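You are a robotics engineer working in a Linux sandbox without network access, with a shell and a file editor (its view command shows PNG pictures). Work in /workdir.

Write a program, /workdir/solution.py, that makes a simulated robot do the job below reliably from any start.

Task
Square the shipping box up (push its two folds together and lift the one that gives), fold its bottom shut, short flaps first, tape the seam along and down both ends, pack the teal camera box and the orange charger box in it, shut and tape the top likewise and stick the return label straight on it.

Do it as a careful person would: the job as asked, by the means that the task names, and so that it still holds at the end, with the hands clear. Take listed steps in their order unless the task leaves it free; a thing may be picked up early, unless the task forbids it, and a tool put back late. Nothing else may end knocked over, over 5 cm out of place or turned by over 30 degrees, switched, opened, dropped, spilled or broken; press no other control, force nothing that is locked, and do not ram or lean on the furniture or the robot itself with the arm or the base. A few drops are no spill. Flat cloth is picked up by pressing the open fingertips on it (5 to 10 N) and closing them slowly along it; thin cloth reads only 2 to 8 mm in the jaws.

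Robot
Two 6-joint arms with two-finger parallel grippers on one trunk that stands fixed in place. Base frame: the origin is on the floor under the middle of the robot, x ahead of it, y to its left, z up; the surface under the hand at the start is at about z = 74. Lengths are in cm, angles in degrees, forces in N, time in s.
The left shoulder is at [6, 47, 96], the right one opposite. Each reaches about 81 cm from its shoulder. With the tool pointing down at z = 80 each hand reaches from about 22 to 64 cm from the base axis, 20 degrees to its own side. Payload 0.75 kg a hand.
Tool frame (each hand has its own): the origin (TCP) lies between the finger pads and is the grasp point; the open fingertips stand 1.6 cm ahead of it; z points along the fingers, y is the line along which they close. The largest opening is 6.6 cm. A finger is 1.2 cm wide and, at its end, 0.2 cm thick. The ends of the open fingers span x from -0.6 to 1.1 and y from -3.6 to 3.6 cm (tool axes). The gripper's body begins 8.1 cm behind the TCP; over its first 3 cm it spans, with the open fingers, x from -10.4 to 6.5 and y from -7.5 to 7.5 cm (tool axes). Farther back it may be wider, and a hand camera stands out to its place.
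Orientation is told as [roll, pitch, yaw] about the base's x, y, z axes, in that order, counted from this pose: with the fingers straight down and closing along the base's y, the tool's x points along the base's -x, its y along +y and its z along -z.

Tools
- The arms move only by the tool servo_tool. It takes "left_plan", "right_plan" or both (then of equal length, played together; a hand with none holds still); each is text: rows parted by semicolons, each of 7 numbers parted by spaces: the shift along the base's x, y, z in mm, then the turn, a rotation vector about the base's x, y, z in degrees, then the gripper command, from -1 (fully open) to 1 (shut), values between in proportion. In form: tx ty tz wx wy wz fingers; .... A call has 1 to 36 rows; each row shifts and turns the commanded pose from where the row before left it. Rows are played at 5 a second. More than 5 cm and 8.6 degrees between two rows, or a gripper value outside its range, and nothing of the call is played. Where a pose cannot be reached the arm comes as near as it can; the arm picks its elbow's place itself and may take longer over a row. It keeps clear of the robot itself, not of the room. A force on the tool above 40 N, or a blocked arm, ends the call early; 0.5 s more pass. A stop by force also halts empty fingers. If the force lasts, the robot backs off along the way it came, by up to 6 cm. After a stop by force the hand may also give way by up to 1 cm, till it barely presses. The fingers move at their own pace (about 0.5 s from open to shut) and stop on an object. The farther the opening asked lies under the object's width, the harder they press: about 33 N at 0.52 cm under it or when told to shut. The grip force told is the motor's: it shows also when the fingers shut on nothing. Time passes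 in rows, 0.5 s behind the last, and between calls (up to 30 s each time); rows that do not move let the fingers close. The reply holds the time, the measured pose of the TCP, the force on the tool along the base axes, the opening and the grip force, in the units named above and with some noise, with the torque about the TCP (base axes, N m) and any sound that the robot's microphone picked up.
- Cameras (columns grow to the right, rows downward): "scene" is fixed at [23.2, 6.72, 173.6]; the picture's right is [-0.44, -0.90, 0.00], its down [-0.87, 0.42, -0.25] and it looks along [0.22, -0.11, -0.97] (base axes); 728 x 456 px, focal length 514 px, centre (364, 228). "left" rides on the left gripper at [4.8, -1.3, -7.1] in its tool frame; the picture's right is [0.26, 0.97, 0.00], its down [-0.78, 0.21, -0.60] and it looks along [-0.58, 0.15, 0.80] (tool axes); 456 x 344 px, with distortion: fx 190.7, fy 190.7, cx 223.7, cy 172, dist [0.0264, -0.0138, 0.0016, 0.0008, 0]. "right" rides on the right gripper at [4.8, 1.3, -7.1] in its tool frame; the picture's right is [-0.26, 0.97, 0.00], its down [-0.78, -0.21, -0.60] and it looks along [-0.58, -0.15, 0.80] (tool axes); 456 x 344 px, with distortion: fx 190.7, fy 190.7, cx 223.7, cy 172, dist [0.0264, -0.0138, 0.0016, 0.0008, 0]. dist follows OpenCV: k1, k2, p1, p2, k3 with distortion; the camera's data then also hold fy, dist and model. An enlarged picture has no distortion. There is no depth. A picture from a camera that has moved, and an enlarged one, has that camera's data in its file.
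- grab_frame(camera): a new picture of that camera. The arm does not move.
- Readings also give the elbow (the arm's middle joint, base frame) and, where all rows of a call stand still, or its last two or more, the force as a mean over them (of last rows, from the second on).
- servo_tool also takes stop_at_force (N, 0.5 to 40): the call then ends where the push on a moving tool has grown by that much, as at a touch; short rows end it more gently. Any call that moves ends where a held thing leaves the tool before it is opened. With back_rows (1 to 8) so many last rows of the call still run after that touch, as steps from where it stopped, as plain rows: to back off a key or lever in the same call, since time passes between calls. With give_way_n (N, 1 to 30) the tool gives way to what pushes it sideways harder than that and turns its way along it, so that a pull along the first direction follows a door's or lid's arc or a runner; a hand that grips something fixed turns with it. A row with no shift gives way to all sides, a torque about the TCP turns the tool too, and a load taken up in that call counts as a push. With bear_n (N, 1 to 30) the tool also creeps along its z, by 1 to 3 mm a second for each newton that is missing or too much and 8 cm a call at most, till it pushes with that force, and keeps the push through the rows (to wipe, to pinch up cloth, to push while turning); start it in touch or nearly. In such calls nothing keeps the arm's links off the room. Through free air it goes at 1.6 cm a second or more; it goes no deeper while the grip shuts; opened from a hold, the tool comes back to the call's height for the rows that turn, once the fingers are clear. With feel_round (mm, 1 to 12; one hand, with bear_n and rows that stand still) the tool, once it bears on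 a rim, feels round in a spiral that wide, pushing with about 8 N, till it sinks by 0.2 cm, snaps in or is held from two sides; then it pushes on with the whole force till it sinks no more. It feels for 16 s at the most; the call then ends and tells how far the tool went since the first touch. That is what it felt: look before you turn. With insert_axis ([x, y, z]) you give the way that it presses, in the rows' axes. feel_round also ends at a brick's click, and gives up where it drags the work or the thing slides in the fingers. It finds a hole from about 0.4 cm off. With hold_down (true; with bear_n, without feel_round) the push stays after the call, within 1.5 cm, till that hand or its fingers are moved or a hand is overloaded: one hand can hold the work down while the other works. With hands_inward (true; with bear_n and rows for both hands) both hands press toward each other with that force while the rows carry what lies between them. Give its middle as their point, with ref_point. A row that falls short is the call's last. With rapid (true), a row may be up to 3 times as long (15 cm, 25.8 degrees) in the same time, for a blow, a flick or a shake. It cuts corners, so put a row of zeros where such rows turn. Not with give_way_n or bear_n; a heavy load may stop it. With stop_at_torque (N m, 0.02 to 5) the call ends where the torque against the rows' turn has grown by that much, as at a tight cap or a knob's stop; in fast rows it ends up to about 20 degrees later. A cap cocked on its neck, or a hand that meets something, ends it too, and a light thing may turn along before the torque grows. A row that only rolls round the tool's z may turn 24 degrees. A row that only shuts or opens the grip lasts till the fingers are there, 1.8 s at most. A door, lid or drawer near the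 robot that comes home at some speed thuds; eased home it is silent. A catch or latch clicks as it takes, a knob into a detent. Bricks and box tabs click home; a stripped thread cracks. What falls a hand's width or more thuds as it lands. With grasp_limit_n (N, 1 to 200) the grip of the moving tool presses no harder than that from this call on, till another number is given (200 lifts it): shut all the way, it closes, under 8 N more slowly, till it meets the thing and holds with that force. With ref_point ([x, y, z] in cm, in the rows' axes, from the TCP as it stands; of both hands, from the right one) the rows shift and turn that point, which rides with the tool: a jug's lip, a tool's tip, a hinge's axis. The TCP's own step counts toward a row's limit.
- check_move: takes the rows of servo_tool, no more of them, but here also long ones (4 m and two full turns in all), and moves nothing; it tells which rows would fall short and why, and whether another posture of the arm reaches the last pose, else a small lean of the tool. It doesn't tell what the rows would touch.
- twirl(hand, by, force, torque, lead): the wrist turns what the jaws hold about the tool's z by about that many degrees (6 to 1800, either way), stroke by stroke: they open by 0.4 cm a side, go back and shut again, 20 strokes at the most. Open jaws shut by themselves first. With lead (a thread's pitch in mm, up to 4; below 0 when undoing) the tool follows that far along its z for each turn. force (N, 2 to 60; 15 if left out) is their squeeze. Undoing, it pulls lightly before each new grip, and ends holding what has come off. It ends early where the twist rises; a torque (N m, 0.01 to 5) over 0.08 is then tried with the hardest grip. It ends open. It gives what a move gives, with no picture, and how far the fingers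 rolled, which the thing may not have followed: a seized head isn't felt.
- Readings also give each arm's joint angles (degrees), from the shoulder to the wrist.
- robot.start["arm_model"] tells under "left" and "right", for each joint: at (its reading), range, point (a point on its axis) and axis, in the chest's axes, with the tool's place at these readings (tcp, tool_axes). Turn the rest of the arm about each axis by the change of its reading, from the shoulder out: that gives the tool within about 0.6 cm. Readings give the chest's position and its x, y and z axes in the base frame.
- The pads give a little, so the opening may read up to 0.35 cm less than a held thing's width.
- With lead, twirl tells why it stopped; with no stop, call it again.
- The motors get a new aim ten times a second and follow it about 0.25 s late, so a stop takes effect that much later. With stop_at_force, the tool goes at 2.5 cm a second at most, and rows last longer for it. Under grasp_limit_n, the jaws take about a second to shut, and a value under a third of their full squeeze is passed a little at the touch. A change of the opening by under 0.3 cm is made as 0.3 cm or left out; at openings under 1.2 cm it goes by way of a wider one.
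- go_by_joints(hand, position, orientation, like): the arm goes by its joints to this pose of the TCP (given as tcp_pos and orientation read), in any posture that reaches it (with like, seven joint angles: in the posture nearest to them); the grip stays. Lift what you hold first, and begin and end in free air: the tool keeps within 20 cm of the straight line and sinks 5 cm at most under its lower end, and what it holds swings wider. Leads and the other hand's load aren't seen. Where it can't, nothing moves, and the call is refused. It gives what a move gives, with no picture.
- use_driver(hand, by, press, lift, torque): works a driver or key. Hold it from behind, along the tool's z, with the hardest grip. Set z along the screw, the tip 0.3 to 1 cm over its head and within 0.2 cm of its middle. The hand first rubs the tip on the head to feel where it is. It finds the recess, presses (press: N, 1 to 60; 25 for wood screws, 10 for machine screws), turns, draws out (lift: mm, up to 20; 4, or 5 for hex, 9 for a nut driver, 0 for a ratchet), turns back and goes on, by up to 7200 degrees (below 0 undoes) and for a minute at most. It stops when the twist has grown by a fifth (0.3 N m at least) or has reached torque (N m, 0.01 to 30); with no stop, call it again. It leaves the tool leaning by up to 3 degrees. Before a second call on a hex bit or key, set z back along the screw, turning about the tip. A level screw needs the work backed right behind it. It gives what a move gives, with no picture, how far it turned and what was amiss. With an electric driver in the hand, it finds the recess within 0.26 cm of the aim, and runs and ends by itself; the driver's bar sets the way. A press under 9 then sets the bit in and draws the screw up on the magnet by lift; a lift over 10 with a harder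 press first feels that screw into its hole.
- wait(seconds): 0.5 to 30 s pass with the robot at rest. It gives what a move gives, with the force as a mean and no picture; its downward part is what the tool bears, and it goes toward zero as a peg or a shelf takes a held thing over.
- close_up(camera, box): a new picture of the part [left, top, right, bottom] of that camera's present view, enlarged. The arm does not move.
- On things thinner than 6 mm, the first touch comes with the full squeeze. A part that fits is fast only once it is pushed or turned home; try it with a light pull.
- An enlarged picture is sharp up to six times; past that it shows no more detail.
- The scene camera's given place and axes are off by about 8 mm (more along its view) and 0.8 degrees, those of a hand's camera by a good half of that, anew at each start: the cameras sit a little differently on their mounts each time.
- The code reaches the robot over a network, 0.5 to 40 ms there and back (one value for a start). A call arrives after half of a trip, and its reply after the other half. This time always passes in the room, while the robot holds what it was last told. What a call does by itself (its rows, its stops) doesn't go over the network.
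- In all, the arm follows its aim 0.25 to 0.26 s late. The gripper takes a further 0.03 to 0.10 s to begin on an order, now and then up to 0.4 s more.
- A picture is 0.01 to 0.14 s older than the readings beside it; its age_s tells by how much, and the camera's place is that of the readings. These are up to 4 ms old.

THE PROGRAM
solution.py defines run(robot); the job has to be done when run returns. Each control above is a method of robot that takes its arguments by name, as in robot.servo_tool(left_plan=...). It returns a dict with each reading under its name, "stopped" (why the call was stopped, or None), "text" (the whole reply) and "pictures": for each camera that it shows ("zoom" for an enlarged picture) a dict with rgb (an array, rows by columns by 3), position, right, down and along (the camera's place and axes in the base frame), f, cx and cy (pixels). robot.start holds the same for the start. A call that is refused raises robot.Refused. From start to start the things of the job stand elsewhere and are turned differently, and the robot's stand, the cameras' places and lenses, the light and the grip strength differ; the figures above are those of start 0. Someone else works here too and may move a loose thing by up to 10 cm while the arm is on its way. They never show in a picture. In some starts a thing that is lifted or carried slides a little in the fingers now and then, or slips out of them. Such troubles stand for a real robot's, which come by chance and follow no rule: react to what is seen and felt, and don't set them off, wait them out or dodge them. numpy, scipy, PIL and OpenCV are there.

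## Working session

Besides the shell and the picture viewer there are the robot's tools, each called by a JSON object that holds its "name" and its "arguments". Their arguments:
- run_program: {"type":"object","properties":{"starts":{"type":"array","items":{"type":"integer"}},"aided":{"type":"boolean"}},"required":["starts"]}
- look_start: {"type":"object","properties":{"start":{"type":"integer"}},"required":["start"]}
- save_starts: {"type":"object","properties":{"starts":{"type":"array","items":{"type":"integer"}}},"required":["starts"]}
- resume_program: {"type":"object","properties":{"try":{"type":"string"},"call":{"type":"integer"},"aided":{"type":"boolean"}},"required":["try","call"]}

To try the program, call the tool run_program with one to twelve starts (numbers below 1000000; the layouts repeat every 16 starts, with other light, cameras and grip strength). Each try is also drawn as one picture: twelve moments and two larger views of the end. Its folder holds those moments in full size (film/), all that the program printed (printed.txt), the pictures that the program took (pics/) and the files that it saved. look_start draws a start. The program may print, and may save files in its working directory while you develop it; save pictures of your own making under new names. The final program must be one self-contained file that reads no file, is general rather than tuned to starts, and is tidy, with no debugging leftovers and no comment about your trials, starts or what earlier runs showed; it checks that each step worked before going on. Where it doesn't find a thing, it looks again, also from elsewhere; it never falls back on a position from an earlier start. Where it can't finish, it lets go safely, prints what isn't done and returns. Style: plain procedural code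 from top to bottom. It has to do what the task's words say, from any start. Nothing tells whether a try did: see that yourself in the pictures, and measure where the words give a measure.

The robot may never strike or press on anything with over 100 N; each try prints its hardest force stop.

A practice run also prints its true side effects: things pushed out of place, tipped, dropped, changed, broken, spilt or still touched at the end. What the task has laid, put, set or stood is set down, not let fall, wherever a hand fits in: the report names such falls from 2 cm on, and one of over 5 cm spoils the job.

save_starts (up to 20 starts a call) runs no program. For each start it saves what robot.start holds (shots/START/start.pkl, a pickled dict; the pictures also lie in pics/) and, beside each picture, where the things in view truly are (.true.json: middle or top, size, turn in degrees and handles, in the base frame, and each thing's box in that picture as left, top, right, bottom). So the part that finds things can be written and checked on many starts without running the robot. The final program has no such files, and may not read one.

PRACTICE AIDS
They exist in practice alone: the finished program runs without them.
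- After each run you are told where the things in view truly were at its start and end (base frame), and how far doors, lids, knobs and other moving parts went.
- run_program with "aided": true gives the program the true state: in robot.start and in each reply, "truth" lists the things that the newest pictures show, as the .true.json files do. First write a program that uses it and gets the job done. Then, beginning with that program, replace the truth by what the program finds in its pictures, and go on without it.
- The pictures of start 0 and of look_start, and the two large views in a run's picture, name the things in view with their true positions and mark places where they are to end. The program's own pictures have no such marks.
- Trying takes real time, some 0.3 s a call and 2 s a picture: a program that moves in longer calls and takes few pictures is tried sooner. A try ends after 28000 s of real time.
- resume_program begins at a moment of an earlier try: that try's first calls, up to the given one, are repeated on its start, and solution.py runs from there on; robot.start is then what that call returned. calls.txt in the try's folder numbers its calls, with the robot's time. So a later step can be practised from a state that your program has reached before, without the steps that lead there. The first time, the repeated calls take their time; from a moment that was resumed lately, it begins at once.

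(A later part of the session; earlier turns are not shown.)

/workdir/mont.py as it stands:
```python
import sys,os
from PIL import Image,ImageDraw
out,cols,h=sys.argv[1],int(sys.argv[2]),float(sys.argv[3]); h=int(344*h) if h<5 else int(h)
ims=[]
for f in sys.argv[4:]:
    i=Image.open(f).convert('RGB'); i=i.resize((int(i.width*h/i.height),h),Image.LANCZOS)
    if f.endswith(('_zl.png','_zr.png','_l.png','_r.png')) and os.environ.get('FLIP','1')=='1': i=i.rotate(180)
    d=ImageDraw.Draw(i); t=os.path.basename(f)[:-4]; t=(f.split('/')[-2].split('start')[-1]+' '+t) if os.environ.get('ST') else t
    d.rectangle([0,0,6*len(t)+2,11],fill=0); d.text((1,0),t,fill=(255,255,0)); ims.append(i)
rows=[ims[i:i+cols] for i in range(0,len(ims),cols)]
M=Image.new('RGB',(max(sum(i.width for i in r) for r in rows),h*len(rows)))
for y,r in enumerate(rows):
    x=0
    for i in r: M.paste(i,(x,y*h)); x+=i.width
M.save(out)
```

```bash
cd /workdir; ./e 121 | cut -c1-900; for s in 3 22; do sed -n '/MARK put_label/,$p' runs/121_start$s/log.txt | cut -c1-140 | head -14; done
```

```text
== 121_start17 MARK end 848 t=1631
[508] tape 1 rrrrrrrrrrrrrrrrrS grip 33;[628] still orange d=-2.5 0.2 q=0.10/0.55;Trouble: the orange charger box has been moved;[785] tape 1 rrrrrrrrrrrrrrrrrSrS grip 33;[848] label_on_box 1.73652229662909 q=0.54;
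== 121_start21 MARK end 747 t=1510
[432] tape 1 rrrrrrrrrrrrrrrrS grip 33;[683] tape 1 rrrrrrrrrrrrrrrrrSrS grip 32;[747] label_on_box 0.0 q=0.55;
== 121_start22 MARK end 799 t=1559
[478] tape 1 rrrrrrrrrrrrrrrrS grip 23;[504] still d=-0.4 -5.6 q=0.18/0.93;Trouble: the box has been moved;[517] still d=-0.3 0.2 q=0.17/1.00;[746] tape 1 rrrrrrrrrrrrrrrrrrSrrS grip 23;Trouble: no tape shows on the seam;[769] MISS slr 45.6 -20.5 175 q=0.16/0.98 w65 f81 90 -72 90;[773] MISS slrslr 45.5 -20.6 175 q=0.16/0.98 w65 f81 90 -72 90;[785] >> right hand out of reach, approached as far as the arm can: row 13 (row 13: the arm would meet the other arm; short by 2.4;[785] >> the right wrist leant on something, up to 12 N @ spread_long_flaps/pinch_long_flaps/ready:1440;[785] >> stopped in row 14 (right hand): the arm was blocked @ spread_long_flaps/pinch_long_flaps/ready:1440;[786] >> left hand out of reach, approached as far as the arm can: row 4 (row 4: the arm would meet the other arm; short by 1.1 cm;[786] >> right hand out of reach, approached as far as the arm can: row 4 (row 4:
== 121_start29 MARK end 815 t=1617
[82] >> stopped in row 7 (left hand): the held thing left the tool @ set_aside/move_item:1696;[495] tape 1 rrrrrrrrrrrrrrrrS grip 26;[721] >> heard: snap, rip, snap, rip @ tape/use_gun/tape_seam:1897;[751] tape 1 rrrSrSrrrrrrrrrrrrrrrrSrrS grip 26;[815] label_on_box 0.0 q=0.50;
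== 121_start3 MARK end 763 t=1552
[415] tape 1 rrrrrrrrrrrrrrrrrS grip 30;[442] still d=-0.6 0.3 q=0.19/1.00;[534] still orange d=-2.2 -1.7 q=0.15/0.78;Trouble: the orange charger box has been moved;[691] tape 1 rrrrrrrrrrrrrrrrSrS grip 30;Trouble: no tape shows on the seam;[717] >> right hand out of reach, approached as far as the arm can: row 17 (row 17: joint 5 at its end (1 is at the shoulder); sho;[718] >> right hand out of reach, approached as far as the arm can: row 1 (row 1: joint 5 at its end (1 is at the shoulder); short;[720] MISS s 41.3 -20.7 173 q=0.12/1.00 w65 f84 90 -75 90;[720] still d=2.7 -0.4 q=0.12/1.00;[721] >> left hand out of reach, approached as far as the arm can: row 31 (row 31: the arm would meet the other arm; short by 1.6 ;[721] >> stopped in row 32 (right hand): force at 40 N @ spread_long_flaps/pinch_long_flaps:1440;[722] >> right hand out of reach, approached as far as the arm can: row 5 (r
== 121_start7 MARK end 793 t=1584
[124] >> left hand out of reach, approached as far as the arm can: row 13 (row 13: the arm can't take that pose from this posture;;[125] >> left hand out of reach, approached as far as the arm can: row 1 (row 1: the arm can't take that pose from this posture; s;[476] tape 1 rrrrrrrrrrrrrrrrS grip 22;[502] still d=-0.6 0.0 q=0.21/1.00;[697] >> heard: snap, rip, snap, rip @ tape/use_gun/tape_seam:1897;[729] tape 1 rSrSrrrrrrrrrrrrrrrSrrSrS grip 22;[793] label_on_box 0.0 q=0.54;
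```

```bash
cd /workdir && wc -l dev/*.py && cat dev/see.py
```

```text
     2 dev/all.py
   410 dev/core.py
   113 dev/dbg.py
    17 dev/e1.py
    15 dev/e10.py
    26 dev/e11.py
    18 dev/e12.py
    35 dev/e13.py
    10 dev/e14.py
    50 dev/e15.py
    17 dev/e16.py
    11 dev/e17.py
    20 dev/e18.py
     9 dev/e19.py
    15 dev/e2.py
     6 dev/e20.py
     4 dev/e21.py
    16 dev/e22.py
     4 dev/e23.py
     4 dev/e24.py
    17 dev/e25.py
    39 dev/e26.py
     7 dev/e27.py
     5 dev/e28.py
    18 dev/e29.py
    24 dev/e3.py
     8 dev/e30.py
    17 dev/e31.py
    10 dev/e32.py
    12 dev/e33.py
     5 dev/e34.py
    13 dev/e35.py
     9 dev/e36.py
    11 dev/e37.py
    13 dev/e38.py
    18 dev/e39.py
    15 dev/e4.py
    22 dev/e40.py
    14 dev/e41.py
    14 dev/e42.py
    19 dev/e43.py
    11 dev/e44.py
    20 dev/e45.py
    12 dev/e46.py
    20 dev/e47.py
    11 dev/e48.py
    22 dev/e49.py
    18 dev/e5.py
    17 dev/e6.py
    19 dev/e7.py
    21 dev/e8.py
    19 dev/e9.py
   201 dev/fit.py
    18 dev/gunlib.py
   234 dev/job.py
   187 dev/lib0.py
     2 dev/once.py
    31 dev/order.py
    15 dev/ov.py
   265 dev/see.py
     6 dev/st.py
   686 dev/steps.py
   467 dev/steps_old.py
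    38 dev/stub.py
     9 dev/sub.py
    82 dev/t_ba.py
    23 dev/t_ba2.py
    17 dev/t_ba3.py
    73 dev/t_cal.py
    19 dev/t_cal2.py
    21 dev/t_cal3.py
    15 dev/t_cov.py
    39 dev/t_design.py
    31 dev/t_design2.py
    12 dev/t_e.py
    18 dev/t_edge.py
    20 dev/t_fit.py
     8 dev/t_fk.py
    10 dev/t_flat.py
    33 dev/t_gun.py
    30 dev/t_gun2.py
    19 dev/t_gun3.py
    22 dev/t_gun4.py
    18 dev/t_gun5.py
    23 dev/t_gun6.py
    32 dev/t_gunfit.py
    21 dev/t_in.py
    19 dev/t_in2.py
    22 dev/t_lay.py
     9 dev/t_mem.py
    22 dev/t_pin.py
    11 dev/t_pl.py
    28 dev/t_reach.py
    10 dev/t_roll.py
    20 dev/t_room.py
    11 dev/t_stiff.py
    18 dev/t_things.py
    12 dev/t_tilt.py
    13 dev/t_top.py
    15 dev/t_top2.py
    15 dev/t_v1.py
    12 dev/t_v2.py
     6 dev/t_v3.py
     9 dev/t_v4.py
     8 dev/t_v5.py
    33 dev/t_v6.py
     6 dev/t_v7.py
    11 dev/t_wall.py
    13 dev/t_z.py
    33 dev/truecam.py
   185 dev/vision.py
    24 dev/vt.py
  4612 total
BOX, TEAL, ORANGE, LABEL, GUN = 'shipping box', 'teal camera box', 'orange charger box', 'return label', 'tape gun'
CAMERAS = ('scene', *HANDS)
ON_FLAPS, UPRIGHT = 18.1, 10.3              # the height of the box's upper rim as it stands on its open flaps, and upright
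FLOOR = .7                                  # the height of its floor
SIZES = {TEAL: (11.5, 5, 4.2), ORANGE: (9, 5, 3.4)}
HEIGHTS = {TEAL: 4.2, ORANGE: 3.4, LABEL: 7.6, GUN: 5.8}
RADIUS = {BOX: 22, TEAL: 13, ORANGE: 13, LABEL: 14, GUN: 20}
ENOUGH = {BOX: .17, TEAL: .22, ORANGE: .22, LABEL: .22, GUN: .2}      # how clearly a thing's edges have to show
FOOTPRINTS = {LABEL: [((2.9, 0), (5.3, 5.9), 0), (0, (5.7, 3.8), 0)], GUN: [((3.7, -1.1), 0, 5.4)]}    # middle, half size, round rim


# ---------------------------------------------------------------- where the things are

def shape_of(name):
    if name == BOX:
        return box_shape(**S['box'])
    if name in SIZES:
        length, width, height = SIZES[name]
        return shaped(slab((-length / 2, length / 2), (-width / 2, width / 2), (0, height)))
    return label_feeder() if name == LABEL else tape_gun()


def frame(name=BOX):
    """A thing's place on the table, its own level x axis, and the level axis to the right of that."""
    c, yaw = S['at'][name]
    return c, heading(yaw), heading(yaw - 90)


def middle_of(name):
    c, u, _ = frame(name)
    if name != BOX:
        return c + 4 * Z
    return c + .8 * S['box']['rim'] * Z if S['box']['rim'] else c + 8 * (Z * sin(S['box']['wall']) - u * cos(S['box']['wall']))


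def apart(points, name):
    """How far these points are from a thing's footprint; below zero inside it."""
    c, u, v = frame(name)
    gaps = []
    for middle, half, rim in FOOTPRINTS.get(name) or [(0, np.array(SIZES[name][:2]) / 2, 0)]:
        beyond = np.abs((points - c) @ np.column_stack([u, v]) - middle) - half
        gaps.append(np.linalg.norm(np.maximum(beyond, 0), axis=-1) + np.minimum(beyond.max(-1), 0) - rim)
    return np.min(gaps, axis=0)


def table_shade(shot):
    if 'shade' not in shot:
        seen = colours(shot, np.array([44, 0, S['table']]) + grid(45, 1.5))
        wood = seen[np.abs(seen[:, 1] - .4) < .2]
        shot['shade'] = np.median(wood, axis=0) if len(wood) else np.array([5, .38, 0])
    return shot['shade']


def coloured(name, shots):
    """A test that tells at which places the top of a small box would show its colour, or the white of glare."""
    def test(places):
        tops = places[:, None] + grid(1.4, 1.4) + SIZES[name][2] * Z
        votes = np.zeros(len(places), bool)
        for shot in shots:
            light, red, _ = np.moveaxis(colours(shot, tops) - table_shade(shot), -1, 0)
            votes |= (red < -.4 if name == TEAL else (red > .15) | (red > -.45) & (light > .2)).sum(1) >= 3
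        others = [other for other in (LABEL, TEAL, ORANGE) if other != name and other in S['found']]
        return votes & np.all([places[:, 0] < S['foot'](places[:, 1])] + [apart(places, other) > 1.5 for other in others], axis=0)
    return test


def read_walls(shots, c, yaw):
    """Set the walls' angle that suits the pictures best; gives the box's place with it."""
    slides = np.arange(-5, 5.1, .25)[:, None] * heading(yaw)
    angles = [a for a in S['box']['wall'] + np.arange(-20, 20.1, 2) if a > 2]
    fits = np.array([sum(match(shots, shape, c, yaw, level, slides)[0] for level in (1, 2))
                     for a in angles for shape in [box_shape(**dict(S['box'], wall=a))]])
    i, j = np.unravel_index(fits.argmax(), fits.shape)
    S['box']['wall'] = angles[i]
    return c + slides[j]


def read_flap(shots, c, yaw, k):
    """Set the angle of a flap that suits best what the box's other edges leave unexplained."""
    box = S['box']
    faces = box_faces(**box)
    others = faces[:4 + k] + faces[5 + k:]
    shots = [without(shot, shaped(faces, others), c, yaw) for shot in shots]

    def fit(flaps):
        faces = box_faces(**dict(box, flaps=flaps))
        shape = shaped(faces, faces[4 + k:5 + k])
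        likely = 3 * np.exp(-((flaps[k] - box['flaps'][k]) / 20) ** 2)
        return likely + sum(match(shots, shape, c, yaw, level)[2][0] for level in (1, 2))
    box['flaps'] = max(((*box['flaps'][:k], a, *box['flaps'][k + 1:]) for a in range(-111, 150 if k % 2 else 105, 3)), key=fit)


def tape_shows(shots, c, yaw):
    """Tell whether a strip of tape lies flat along the seam."""
    found = [locate(shots, tape_strip(S['box']['rim'] + up), c, yaw, 1.5, 5) for up in (-.2, .15, .5)]
    return any(clear > .36 and abs((at - c) @ heading(yaw - 90)) < 2 for at, _, clear, _ in found)


def find(name, shots, reach, turns, flaps=None):
    """Look for a thing in these pictures, near where it should be; tells whether it shows clearly.

    With flaps, the angles of the box's walls and of these of its flaps are read, too."""
    before = dict(S['box'])
    for wall in (before['wall'], *((65, 115) if before['rim'] else (5, 40, 80)))[:1 if flaps is None else 9]:
        S['box'] = dict(before, wall=wall)
        c, yaw, clear, seen = locate(shots, shape_of(name), *S['at'][name], reach, turns, coloured(name, shots) if name in SIZES else None)
        if flaps is not None:
            for _ in range(2):
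                c, yaw, *_ = locate(shots, shape_of(name), read_walls(shots, c, yaw), yaw, 1, 4)
            S['taped'] = min(before['flaps'][::2]) > 20 and tape_shows(shots, c, yaw)
            for k in flaps:
                if S['taped']:
                    S['box']['flaps'] = CLOSED
                elif k % 2 == 0 or max(S['box']['flaps'][::2]) < 35:
                    read_flap(shots, c, yaw, k)
            c, yaw, clear, seen = locate(shots, shape_of(name), c, yaw, 1, 2)
        if clear > ENOUGH[name] and seen * len(shots) > .55:
            S['at'][name] = c, yaw
            S['found'].add(name)
            return True
    S['box'] = before
    return False


def views(point, radius, cameras, free):
    """Ever more pictures of a place: by these cameras, by the others, then by the free hands from other places."""
    shots = []
    for k, group in enumerate((cameras, [camera for camera in CAMERAS if camera not in cameras], ('scene', *free), ('scene', *free))):
        for hand in free * (k > 1):
            peer(hand, point, (HOME, INWARD)[k - 2])
        if set(group) & set(free):
            call('wait', seconds=.5)
        shots += filter(None, [look(camera, point, radius + 4 * k) for camera in group])
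        if group and shots:
            yield shots


def see(name, cameras=('scene',), free=(), reach=11.5, turns=25, flaps=None):
    """Find a thing anew; those of the cameras that ride on free hands are first turned toward it."""
    point = middle_of(name)
    for hand in free:
        if hand in cameras:
            peer(hand, point)
    for k, shots in enumerate(views(point, RADIUS[name], cameras, free)):
        if find(name, shots, reach + (8 if name in SIZES else 2) * k, min(turns * (1 + k), max(turns, 90)), flaps):
            return frame(name)
    raise Amiss('the %s is not to be seen' % name)


def see_box(free=HANDS):
    """Find the box and how its walls and flaps stand; the flap that a hand is holding down is taken to be shut."""
    flaps = (2,) if not S['box']['rim'] else (0, 2, 1, 3) if free == HANDS else (0,)
    return see(BOX, ('scene', *free), free, flaps=flaps)


def see_item(name):
    return see(name, ('scene', 'left'), ('left',), turns=90)


def see_gun():
    """Find the tape gun; if the robot has had it, note how far it has come to lie from its own place."""
    see(GUN, ('scene', 'right'), ('right',))
    if S['home']:
        S['strayed'], S['home'] = [now - was for now, was in zip(S['at'][GUN], S['home'])], None


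def still_there(name, *cameras):
    """Make sure that a thing has not been moved while the arms were on their way."""
    c, yaw = S['at'][name]
    shots = list(filter(None, [look(camera, middle_of(name), RADIUS[name]) for camera in cameras or ('scene',)]))
    if shots:
        here, _, clear, seen = locate(shots, shape_of(name), c, yaw, 1.5, 4)
        if clear > ENOUGH[name] and np.linalg.norm(here - c) < (1.3 if name == BOX else .7) or seen * len(shots) < .4:
            return
        if name in SIZES or find(name, shots, 11.5, 25) and np.linalg.norm(S['at'][name][0] - c) > 1.3:
            raise Amiss('the %s has been moved' % name)
        S['at'][name] = c, yaw


def follow(name, *cameras):
    """Take up a small shift of a thing that the hands are working on, if the pictures show it."""
    shots = list(filter(None, [look(camera, middle_of(name), RADIUS[name]) for camera in cameras]))
    if shots:
        find(name, shots, 3, 6)
    return frame(name)


def span_inside(name):
    """From where to where along the open shipping box a small box shows its colour in there; None if it doesn't."""
    c, yaw = S['at'][BOX]
    m, screens = turn(Z, yaw), shaped(box_faces(**S['box']))[0]
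    points = np.array([(s, t, FLOOR + HEIGHTS[name]) for s in np.arange(-10, 10.1, .5) for t in np.arange(-7, 7.1, .5)])
    shown = np.zeros(len(points), bool)
    for shot in filter(None, [look(camera, middle_of(BOX), RADIUS[BOX]) for camera in CAMERAS]):
        red = colours(shot, c + points @ m.T)[:, 1] - table_shade(shot)[1]
        shown |= in_sight(points, screens, (shot['eye'] - c) @ m) & (red < -.7 if name == TEAL else red > .5)
    return tuple(np.percentile(points[shown, 0], (4, 96))) if shown.sum() > 50 else None


def is_packed(name):
    """Tell whether a small box lies in the shipping box; if it doesn't show in there, find it."""
    if span_inside(name):
        return True
    c, u, v = frame()
    off = see_item(name)[0] - c
    return abs(off @ u) < 10 and abs(off @ v) < 6


def label_waits():
    """Tell whether the white label shows on its dark feeder."""
    c, u, _ = frame(LABEL)
    for shots in views(middle_of(LABEL), RADIUS[LABEL], ('scene',), ()):
        lights = np.concatenate([colours(shot, c + 2 * u + 7.5 * Z + grid(3, .5))[:, 0] - table_shade(shot)[0] for shot in shots])
        if np.isfinite(lights).sum() > 15:
            return bool(np.nanmedian(lights) > -.4)
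    return None


def label_on_box():
    """By how many degrees the label is seen to lie askew on the box; None where it doesn't show there."""
    c, u, v = frame()
    middle, sheet = c - 4.2 * v, shaped([], slab((-5.7, 5.7), (-3.8, 3.8), (0, S['box']['rim'] + .2))[:1])
    for shots in views(middle_of(BOX), RADIUS[BOX], CAMERAS, HANDS):
        at, yaw, clear, _ = locate(shots, sheet, middle, bearing(u), 5, 35)
        if clear > ENOUGH[LABEL] + .1:
            return abs(yaw - bearing(u))
    return None


def table_edge(shots, c, out):
    """How far along this direction from the base axis the table is seen to reach, from c on."""
    offsets = np.arange(2, 45, .3)
    points = c + offsets[:, None, None] * out + np.arange(-20, 20.1)[:, None] * np.cross(out, Z)
    woody = np.hstack([np.exp(-(((colours(shot, points) - table_shade(shot)) / [.7, .14, .1]) ** 2).sum(-1)) for shot in shots])
    last = np.cumsum(np.nansum(woody - .3, axis=1) - .1).argmax()
    step = np.nansum(woody[:-4] - woody[4:], axis=1) * (np.abs(offsets[2:-2] - offsets[last]) < 6)
    return c @ out + offsets[step.argmax() + 2 if step.max() > 10 else last]


def survey():
    """Learn the cameras' and the arms' errors, and find the table, the flat box, the small boxes and the label."""
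    earlier = calibrate()
    plane = np.linalg.lstsq(S['leaflet'] * [0, 1, 1] + X, S['leaflet'][:, 0], rcond=None)[0]
    S.update(table=74., found=set(), strayed=(FREE, 0.), home=None, box=dict(rim=None, wall=3.2, flaps=FLAT),
             passes={ON_FLAPS: 0, UPRIGHT: 0}, foot=np.poly1d([plane[1], plane[0] + 74 * plane[2]]))
    left, middle = np.array([46, 18, 74.]), np.array([45, -11, 74.])
    S['at'] = {BOX: (middle, 90), LABEL: (left + 12 * X, 0), TEAL: (left - 5 * X, 0), ORANGE: (left - 7 * X, 0),
               GUN: (np.array([47, -51, 74.]), 10)}
    peer('left', left)
    peer('right', middle)
    call('wait', seconds=.5)
    shots = list(filter(None, [look(*view) for view in (('scene', left, 27), ('left', left, 29), ('scene', middle, 27), ('right', middle, 29))]))
    for name, reach, turns in ((BOX, 18, 35), (LABEL, 20, 40), (TEAL, 24, 90), (ORANGE, 24, 90)):
        if not find(name, shots, reach, turns):
            see(name, CAMERAS, HANDS, reach, turns)
    S['near'], S['far left'] = -table_edge(shots, np.array([40, 0, 74.]), -X), table_edge(shots, left + 6 * X, Y)
    nudges = (grid(.45, .15)[:, None] + np.arange(-1.3, 1.31, .1)[:, None] * Z).reshape(-1, 3)
    fits = dict.fromkeys(S['found'], 0.)
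    for shot in map(dict, shots + earlier):
        for name in fits:
            fits[name] += match([shot], shape_of(name), *S['at'][name], 2, nudges)[2]
    best = {name: nudges[fit.argmax()] for name, fit in fits.items()}
    S['table'] += np.median([nudge[2] for nudge in best.values()])
    for name, (c, yaw) in S['at'].items():
        S['at'][name] = np.append((c + best.get(name, 0))[:2], S['table']), yaw
```

```bash
cd /workdir && cat dev/job.py && cat dev/vt.py
```

```text
FLAT_HEADINGS = (96, 90, 84)


# ---------------------------------------------------------------- places for the work

def room_for(wish, yaws, clear, borne, wrists=()):
    """The box's place and heading, near those wished for, at which there is room for a piece of work.

    Given in the box's axes are points that have to stay clear, to lie on the table, and to be reached by the left wrist."""
    places = np.append(wish, S['table']) + grid(14, .5)

    def costs(yaw):
        at = lambda points: places[:, None] + np.reshape(points, (-1, 3)) @ [heading(yaw), heading(yaw - 90), Z]
        x, y, z = np.moveaxis(at(clear) - S['table'] * Z, -1, 0)
        lacks = (x + 1 - S['foot'](y) - .7 * z, (2 - apart(at(clear), LABEL)) * (z < 9), (1.5 - apart(at(clear), GUN)) * (z < 7),
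                 (21 - x) * (z < 10), S['near'] + 1 - at(borne)[..., 0], np.linalg.norm(at(wrists) - S['shoulder']['left'], axis=-1) - 57)
        return np.linalg.norm(places[:, :2] - wish, axis=1) + .3 * abs(yaw - yaws[0]) + 6 * sum(lack.max(1, initial=0) for lack in lacks)
    yaw = min(yaws, key=lambda yaw: costs(yaw).min())
    return places[costs(yaw).argmin()], yaw


def rectangle(length, width, z):
    return [(i * length / 2, j * width / 2, z) for i, j in ((1, 1), (1, 0), (1, -1), (0, -1), (-1, -1), (-1, 0), (-1, 1), (0, 1))]


def flat_room(wish, yaws, wedging):
    """Where the flat box has room for a finger to get under its flap, or for its folds to be pushed."""
    rim = [(11, 0, 0), (11, 6, 0), *((along, 13.1, 0) for along in (11, 2, -8, -18, -27))]
    if wedging:
        return room_for(wish, yaws, rim + [(-16, -21, 5)], [(-16, -14.3, 0)], [(12.9, 0, 17.7)])
    return room_for(wish, yaws, rim + [(-30, 3, 0), (-31.5, 5, 4), (19, 5.5, 7), (19, 10, 8), (25, 1, 3), (-3, -19, 5)], [(-16, -5, 0), (-8.3, -9, 0)],
                    [(12.9, 0, 17.7), (10.1, -5.4, 17.1)])


def standing_room(wish, yaw, clear=(), wrists=(), borne=22.4):
    return room_for(wish, (yaw,), rectangle(22.4, 16.4, 0) + list(clear), rectangle(borne, 8, 0), wrists)


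def folding_place():
    return standing_room((42, -6), 160, borne=17)


def taping_place():
    rim = S['box']['rim']
    return standing_room((42, -11) if rim > UPRIGHT else (44, -11.5), 174, clear=[(-24, 0, rim + 6), (21, 0, 0)])


def off_by(name, to, yaw):
    """How far a thing is from this pose, with 3 degrees counting as a centimetre."""
    return max(np.linalg.norm((S['at'][name][0] - to)[:2]), abs(wrap(S['at'][name][1] - yaw, 180)) / 3)


# ---------------------------------------------------------------- the job

def make_room():
    """Set the small boxes aside where they are in the way of the work."""
    for name in sorted(SIZES, key=lambda name: -S['at'][name][0][1]):
        c, u, v = see_item(name)
        length, width, _ = SIZES[name]
        if c[1] - abs(u[1]) * length / 2 - abs(v[1]) * width / 2 < 22 or apart(c, LABEL) < 7:
            places = np.array([(x, y, S['table']) for x in np.arange(max(S['near'] + 5, 30), 52) for y in np.arange(28, 40)])
            spots = places[:, None] + rectangle(width, length, 0)
            room = np.minimum.reduce([apart(spots, TEAL if name == ORANGE else ORANGE).min(1) - 3, apart(spots, LABEL).min(1) - 5,
                                      S['far left'] - places[:, 1] - 7])
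            to = places[np.argmin(np.linalg.norm(places[:, :2] - [36, 28], axis=1) + .3 * np.linalg.norm(places - c, axis=1)
                                  - 8 * np.minimum(room, 0))]
            set_aside(name, to, 90)
            see_item(name)
            expect(off_by(name, to, 90) < 4, 'the %s is not where it was to be set' % name)
    see_box()


def slide_flat(to, yaw, stay=False):
    """Slide the flat box to this place; with stay, the left hand goes on holding it there."""
    for near in (1.8, 2.2, 3):
        pinned = drag_flat(to, yaw) and stay
        if pinned:
            see_box(free=('right',))
            if off_by(BOX, to, yaw) < near:
                return
        let_go()
        see_box()
        if not stay and off_by(BOX, to, yaw) < near:
            return
    raise Amiss('the flat box does not slide to its place')


def loosen_creases():
    """Slide the flat box to where both hands can work on it, and bend a flap up to lift its upper wall by."""
    if long_flaps()['left'] > -55:
        to, yaw = flat_room((43.5, -3), FLAT_HEADINGS, False)
        slide_flat(*flat_room(to[:2], (yaw, *FLAT_HEADINGS, 102, 108), True), stay=True)
        bend_back_flap()
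        see_box()
    expect(long_flaps()['left'] <= -55, 'the flap does not stand up')


def square_up():
    for _ in range(4):
        if S['box']['wall'] < 20:
            c, yaw = S['at'][BOX]
            to, yaw = flat_room(c[:2], (np.clip(yaw, 84, 98), *FLAT_HEADINGS), False)
            if off_by(BOX, to, yaw) > (2 if S['box']['wall'] < 7 else 4):
                slide_flat(to, yaw)
        if S['box']['wall'] < 7:
            crack_walls()
            see_box()
        if 7 <= S['box']['wall'] < 70:
            push_folds()
            see_box()
    expect(70 <= S['box']['wall'] <= 110, 'the box is not square')


def stand_box():
    if not S['box']['rim']:
        stand_up(*standing_room((39, -6), 83))
        see_box()
    to, yaw = folding_place()
    if off_by(BOX, to, yaw) > 4:
        carry(to, yaw)
        see_box()
    expect(off_by(BOX, to, yaw) < 5, 'the box does not stand in its place')


def fold_bottom_short_flaps():
    near, far = S['box']['flaps'][1::2]
    if max(near, far) < 12 or near < 50 and far < 30 and off_by(BOX, *folding_place()) > 2:
        crease_short_flaps(*folding_place())
        see_box()
    if min(S['box']['flaps'][1::2]) < 86:
        fold_short_flaps(False)
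        see_box()
    expect(min(S['box']['flaps'][1::2]) >= 86, 'a short flap has sprung up')


def tape():
    """With the left hand on the shut flaps, tape the seam."""
    see_box(free=('right',))
    expect(long_flaps()['right'] >= 70, 'the long flaps are not shut')
    S['passes'][S['box']['rim']] += use_gun(tape_seam)
    move(left=[(None, None, None, FREE), (S['goal']['left'][0] + 4 * Z + 4 * frame()[2],)])
    if np.linalg.norm(S['strayed'][0]) > 3.5 or abs(S['strayed'][1]) > 20:
        use_gun(lambda: True)
    see_box()
    expect(S['passes'][S['box']['rim']] >= 1, 'the tape has not run all the way')
    expect(S['taped'], 'no tape shows on the seam')


def seal_bottom():
    shut_bottom(*taping_place())
    tape()


def turn_upright():
    if S['box']['rim'] > UPRIGHT:
        clear = [(-8.5, 17, 4), (-8.5, 22, 4), (-2, 22, 5), (13, 0, 0)]
        turn_over(*room_for((38, -8), (178, 182), rectangle(22.4, 16.4, 0) + clear, rectangle(17, 8, 0), [(10.7, 8.2, 35.4)]))
        see_box()


def open_top():
    spread_long_flaps(*standing_room((S['near'] + 13, 1), 180, clear=[(15, 0, 0)], wrists=[(-1.1, 3.8, 24)]), -62)
    see_box()
    expect(max(long_flaps().values()) < -12, 'the long flaps stand in the way')


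def pack_item(name, slot, height=0.):
    if not is_packed(name):
        pack(name, slot, height)
        see_box()
        expect(is_packed(name), 'the %s is not in the box' % name)


def pack_teal():
    pack_item(TEAL, 4.8)


def pack_orange():
    """Pack the orange box beside the teal one; on top of it, if that has come to lie so that it leaves no room."""
    span = span_inside(TEAL)
    room = {slot: min(max(span[0] - slot, slot - span[1]), 3) if span else 3 for slot in (-1.1, -3.5, 4.8)}
    slot = max(room, key=room.get)
    pack_item(ORANGE, slot, HEIGHTS[TEAL] * (room[slot] < 2.3))


def seal_top():
    to, yaw = taping_place()
    if off_by(BOX, to, yaw) > 1.5:
        spread_long_flaps(to, yaw)
        see_box()
    shut_top()
    tape()


def put_label():
    see(LABEL, ('scene', 'left'), ('left',))
    if label_waits() is not False:
        stick_label(take_label())
    park(*HANDS)
    see_box()
    askew = label_on_box()
    expect(askew is not None, 'the label does not show on the box')
    if askew > 10:
        print('The label lies askew by %.0f degrees.' % askew)


JOB = ((survey, 'find the things'), (make_room, 'make room'), (loosen_creases, 'loosen the creases'), (square_up, 'square the box up'),
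       (stand_box, 'stand it on end'), (fold_bottom_short_flaps, 'fold the short bottom flaps'), (seal_bottom, 'shut and tape the bottom'),
       (turn_upright, 'turn the box over'), (open_top, 'open the top'), (pack_teal, 'pack the teal camera box'),
       (pack_orange, 'pack the orange charger box'), (seal_top, 'shut and tape the top'), (put_label, 'stick the label on'))


def attempt(step, times=4):
    """Try a step a few times, letting go and looking at the box anew after each trouble; tells whether it worked."""
    for tries in range(times):
        try:
            if tries:
                let_go()
                if step not in (survey, let_go):
                    see_box()
            step()
            return True
        except (Amiss, ValueError, cv2.error) as trouble:
            print('Trouble:', trouble)
    return False


def run(robot):
    begin(robot)
    for k, (step, _) in enumerate(JOB):
        if not attempt(step):
            print('Not done:', '; '.join(what for _, what in JOB[k:]))
            break
    attempt(let_go)
import sys,glob,json,pickle,time,os,re
for _f in ('core','vision','fit','see'): exec(open(f'/workdir/dev/{_f}.py').read())
np.set_printoptions(precision=2,suppress=True,linewidth=200)
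def load(f):
    f=f[:-4]; s,m=pickle.load(open(f+'.pkl','rb')); s['rgb']=cv2.imread(f+'.png')[...,::-1].copy(); s['meta']=m; s['file']=f; s['n']=int(os.path.basename(f)[1:].split('_')[0]); return s
def rundir(p): return sorted(glob.glob(f'/workdir/runs/{p}*'))[0]
def group(run,n,k=3):
    """the k shots up to call n; sets S as it was at the first"""
    fs=[f for f in sorted(glob.glob(rundir(run)+'/p*_z*.pkl')) if int(os.path.basename(f)[1:5])<=n][-k:]
    shots=[load(f) for f in fs]; S.update(pickle.loads(pickle.dumps(shots[0]['meta']['S']))); return shots
def looks(run):
    for l in open(rundir(run)+'/log.txt'):
        m=re.match(r'\[(\d+)\] (saw|MISS) (\w+) (\w+) ',l)
        if m: yield int(m.group(1)),m.group(3),len(m.group(4)),l.strip()
def draw(shot,items,name,mask=True):
    im=shot['rgb'][...,::-1].copy()
    if mask: prepare(shot); im[shot['covered']]=im[shot['covered']]//2+np.uint8([0,60,0])
    for shape,c,yaw,col in items:
        m=turn(Z,yaw); free=in_sight(shape[1],shape[0],(shot['eye']-c)@m)
        for p in project(shot,c+shape[1][free]@m.T)[0]: cv2.circle(im,(int(round(p[0])),int(round(p[1]))),1,col,-1)
    cv2.imwrite(f'/tmp/{name}.png',im); return f'/tmp/{name}.png'
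def montage(fs,cols,sc): os.system(f'cd /workdir; FLIP=0 python3 mont.py pics/m.png {cols} {sc} '+' '.join(fs))
def overlay(shots,name=BOX,sc=.65):
    montage([draw(s,[(shape_of(name),*S['at'][name],(0,0,255))],'o%d'%i) for i,s in enumerate(shots)],3,sc)
```

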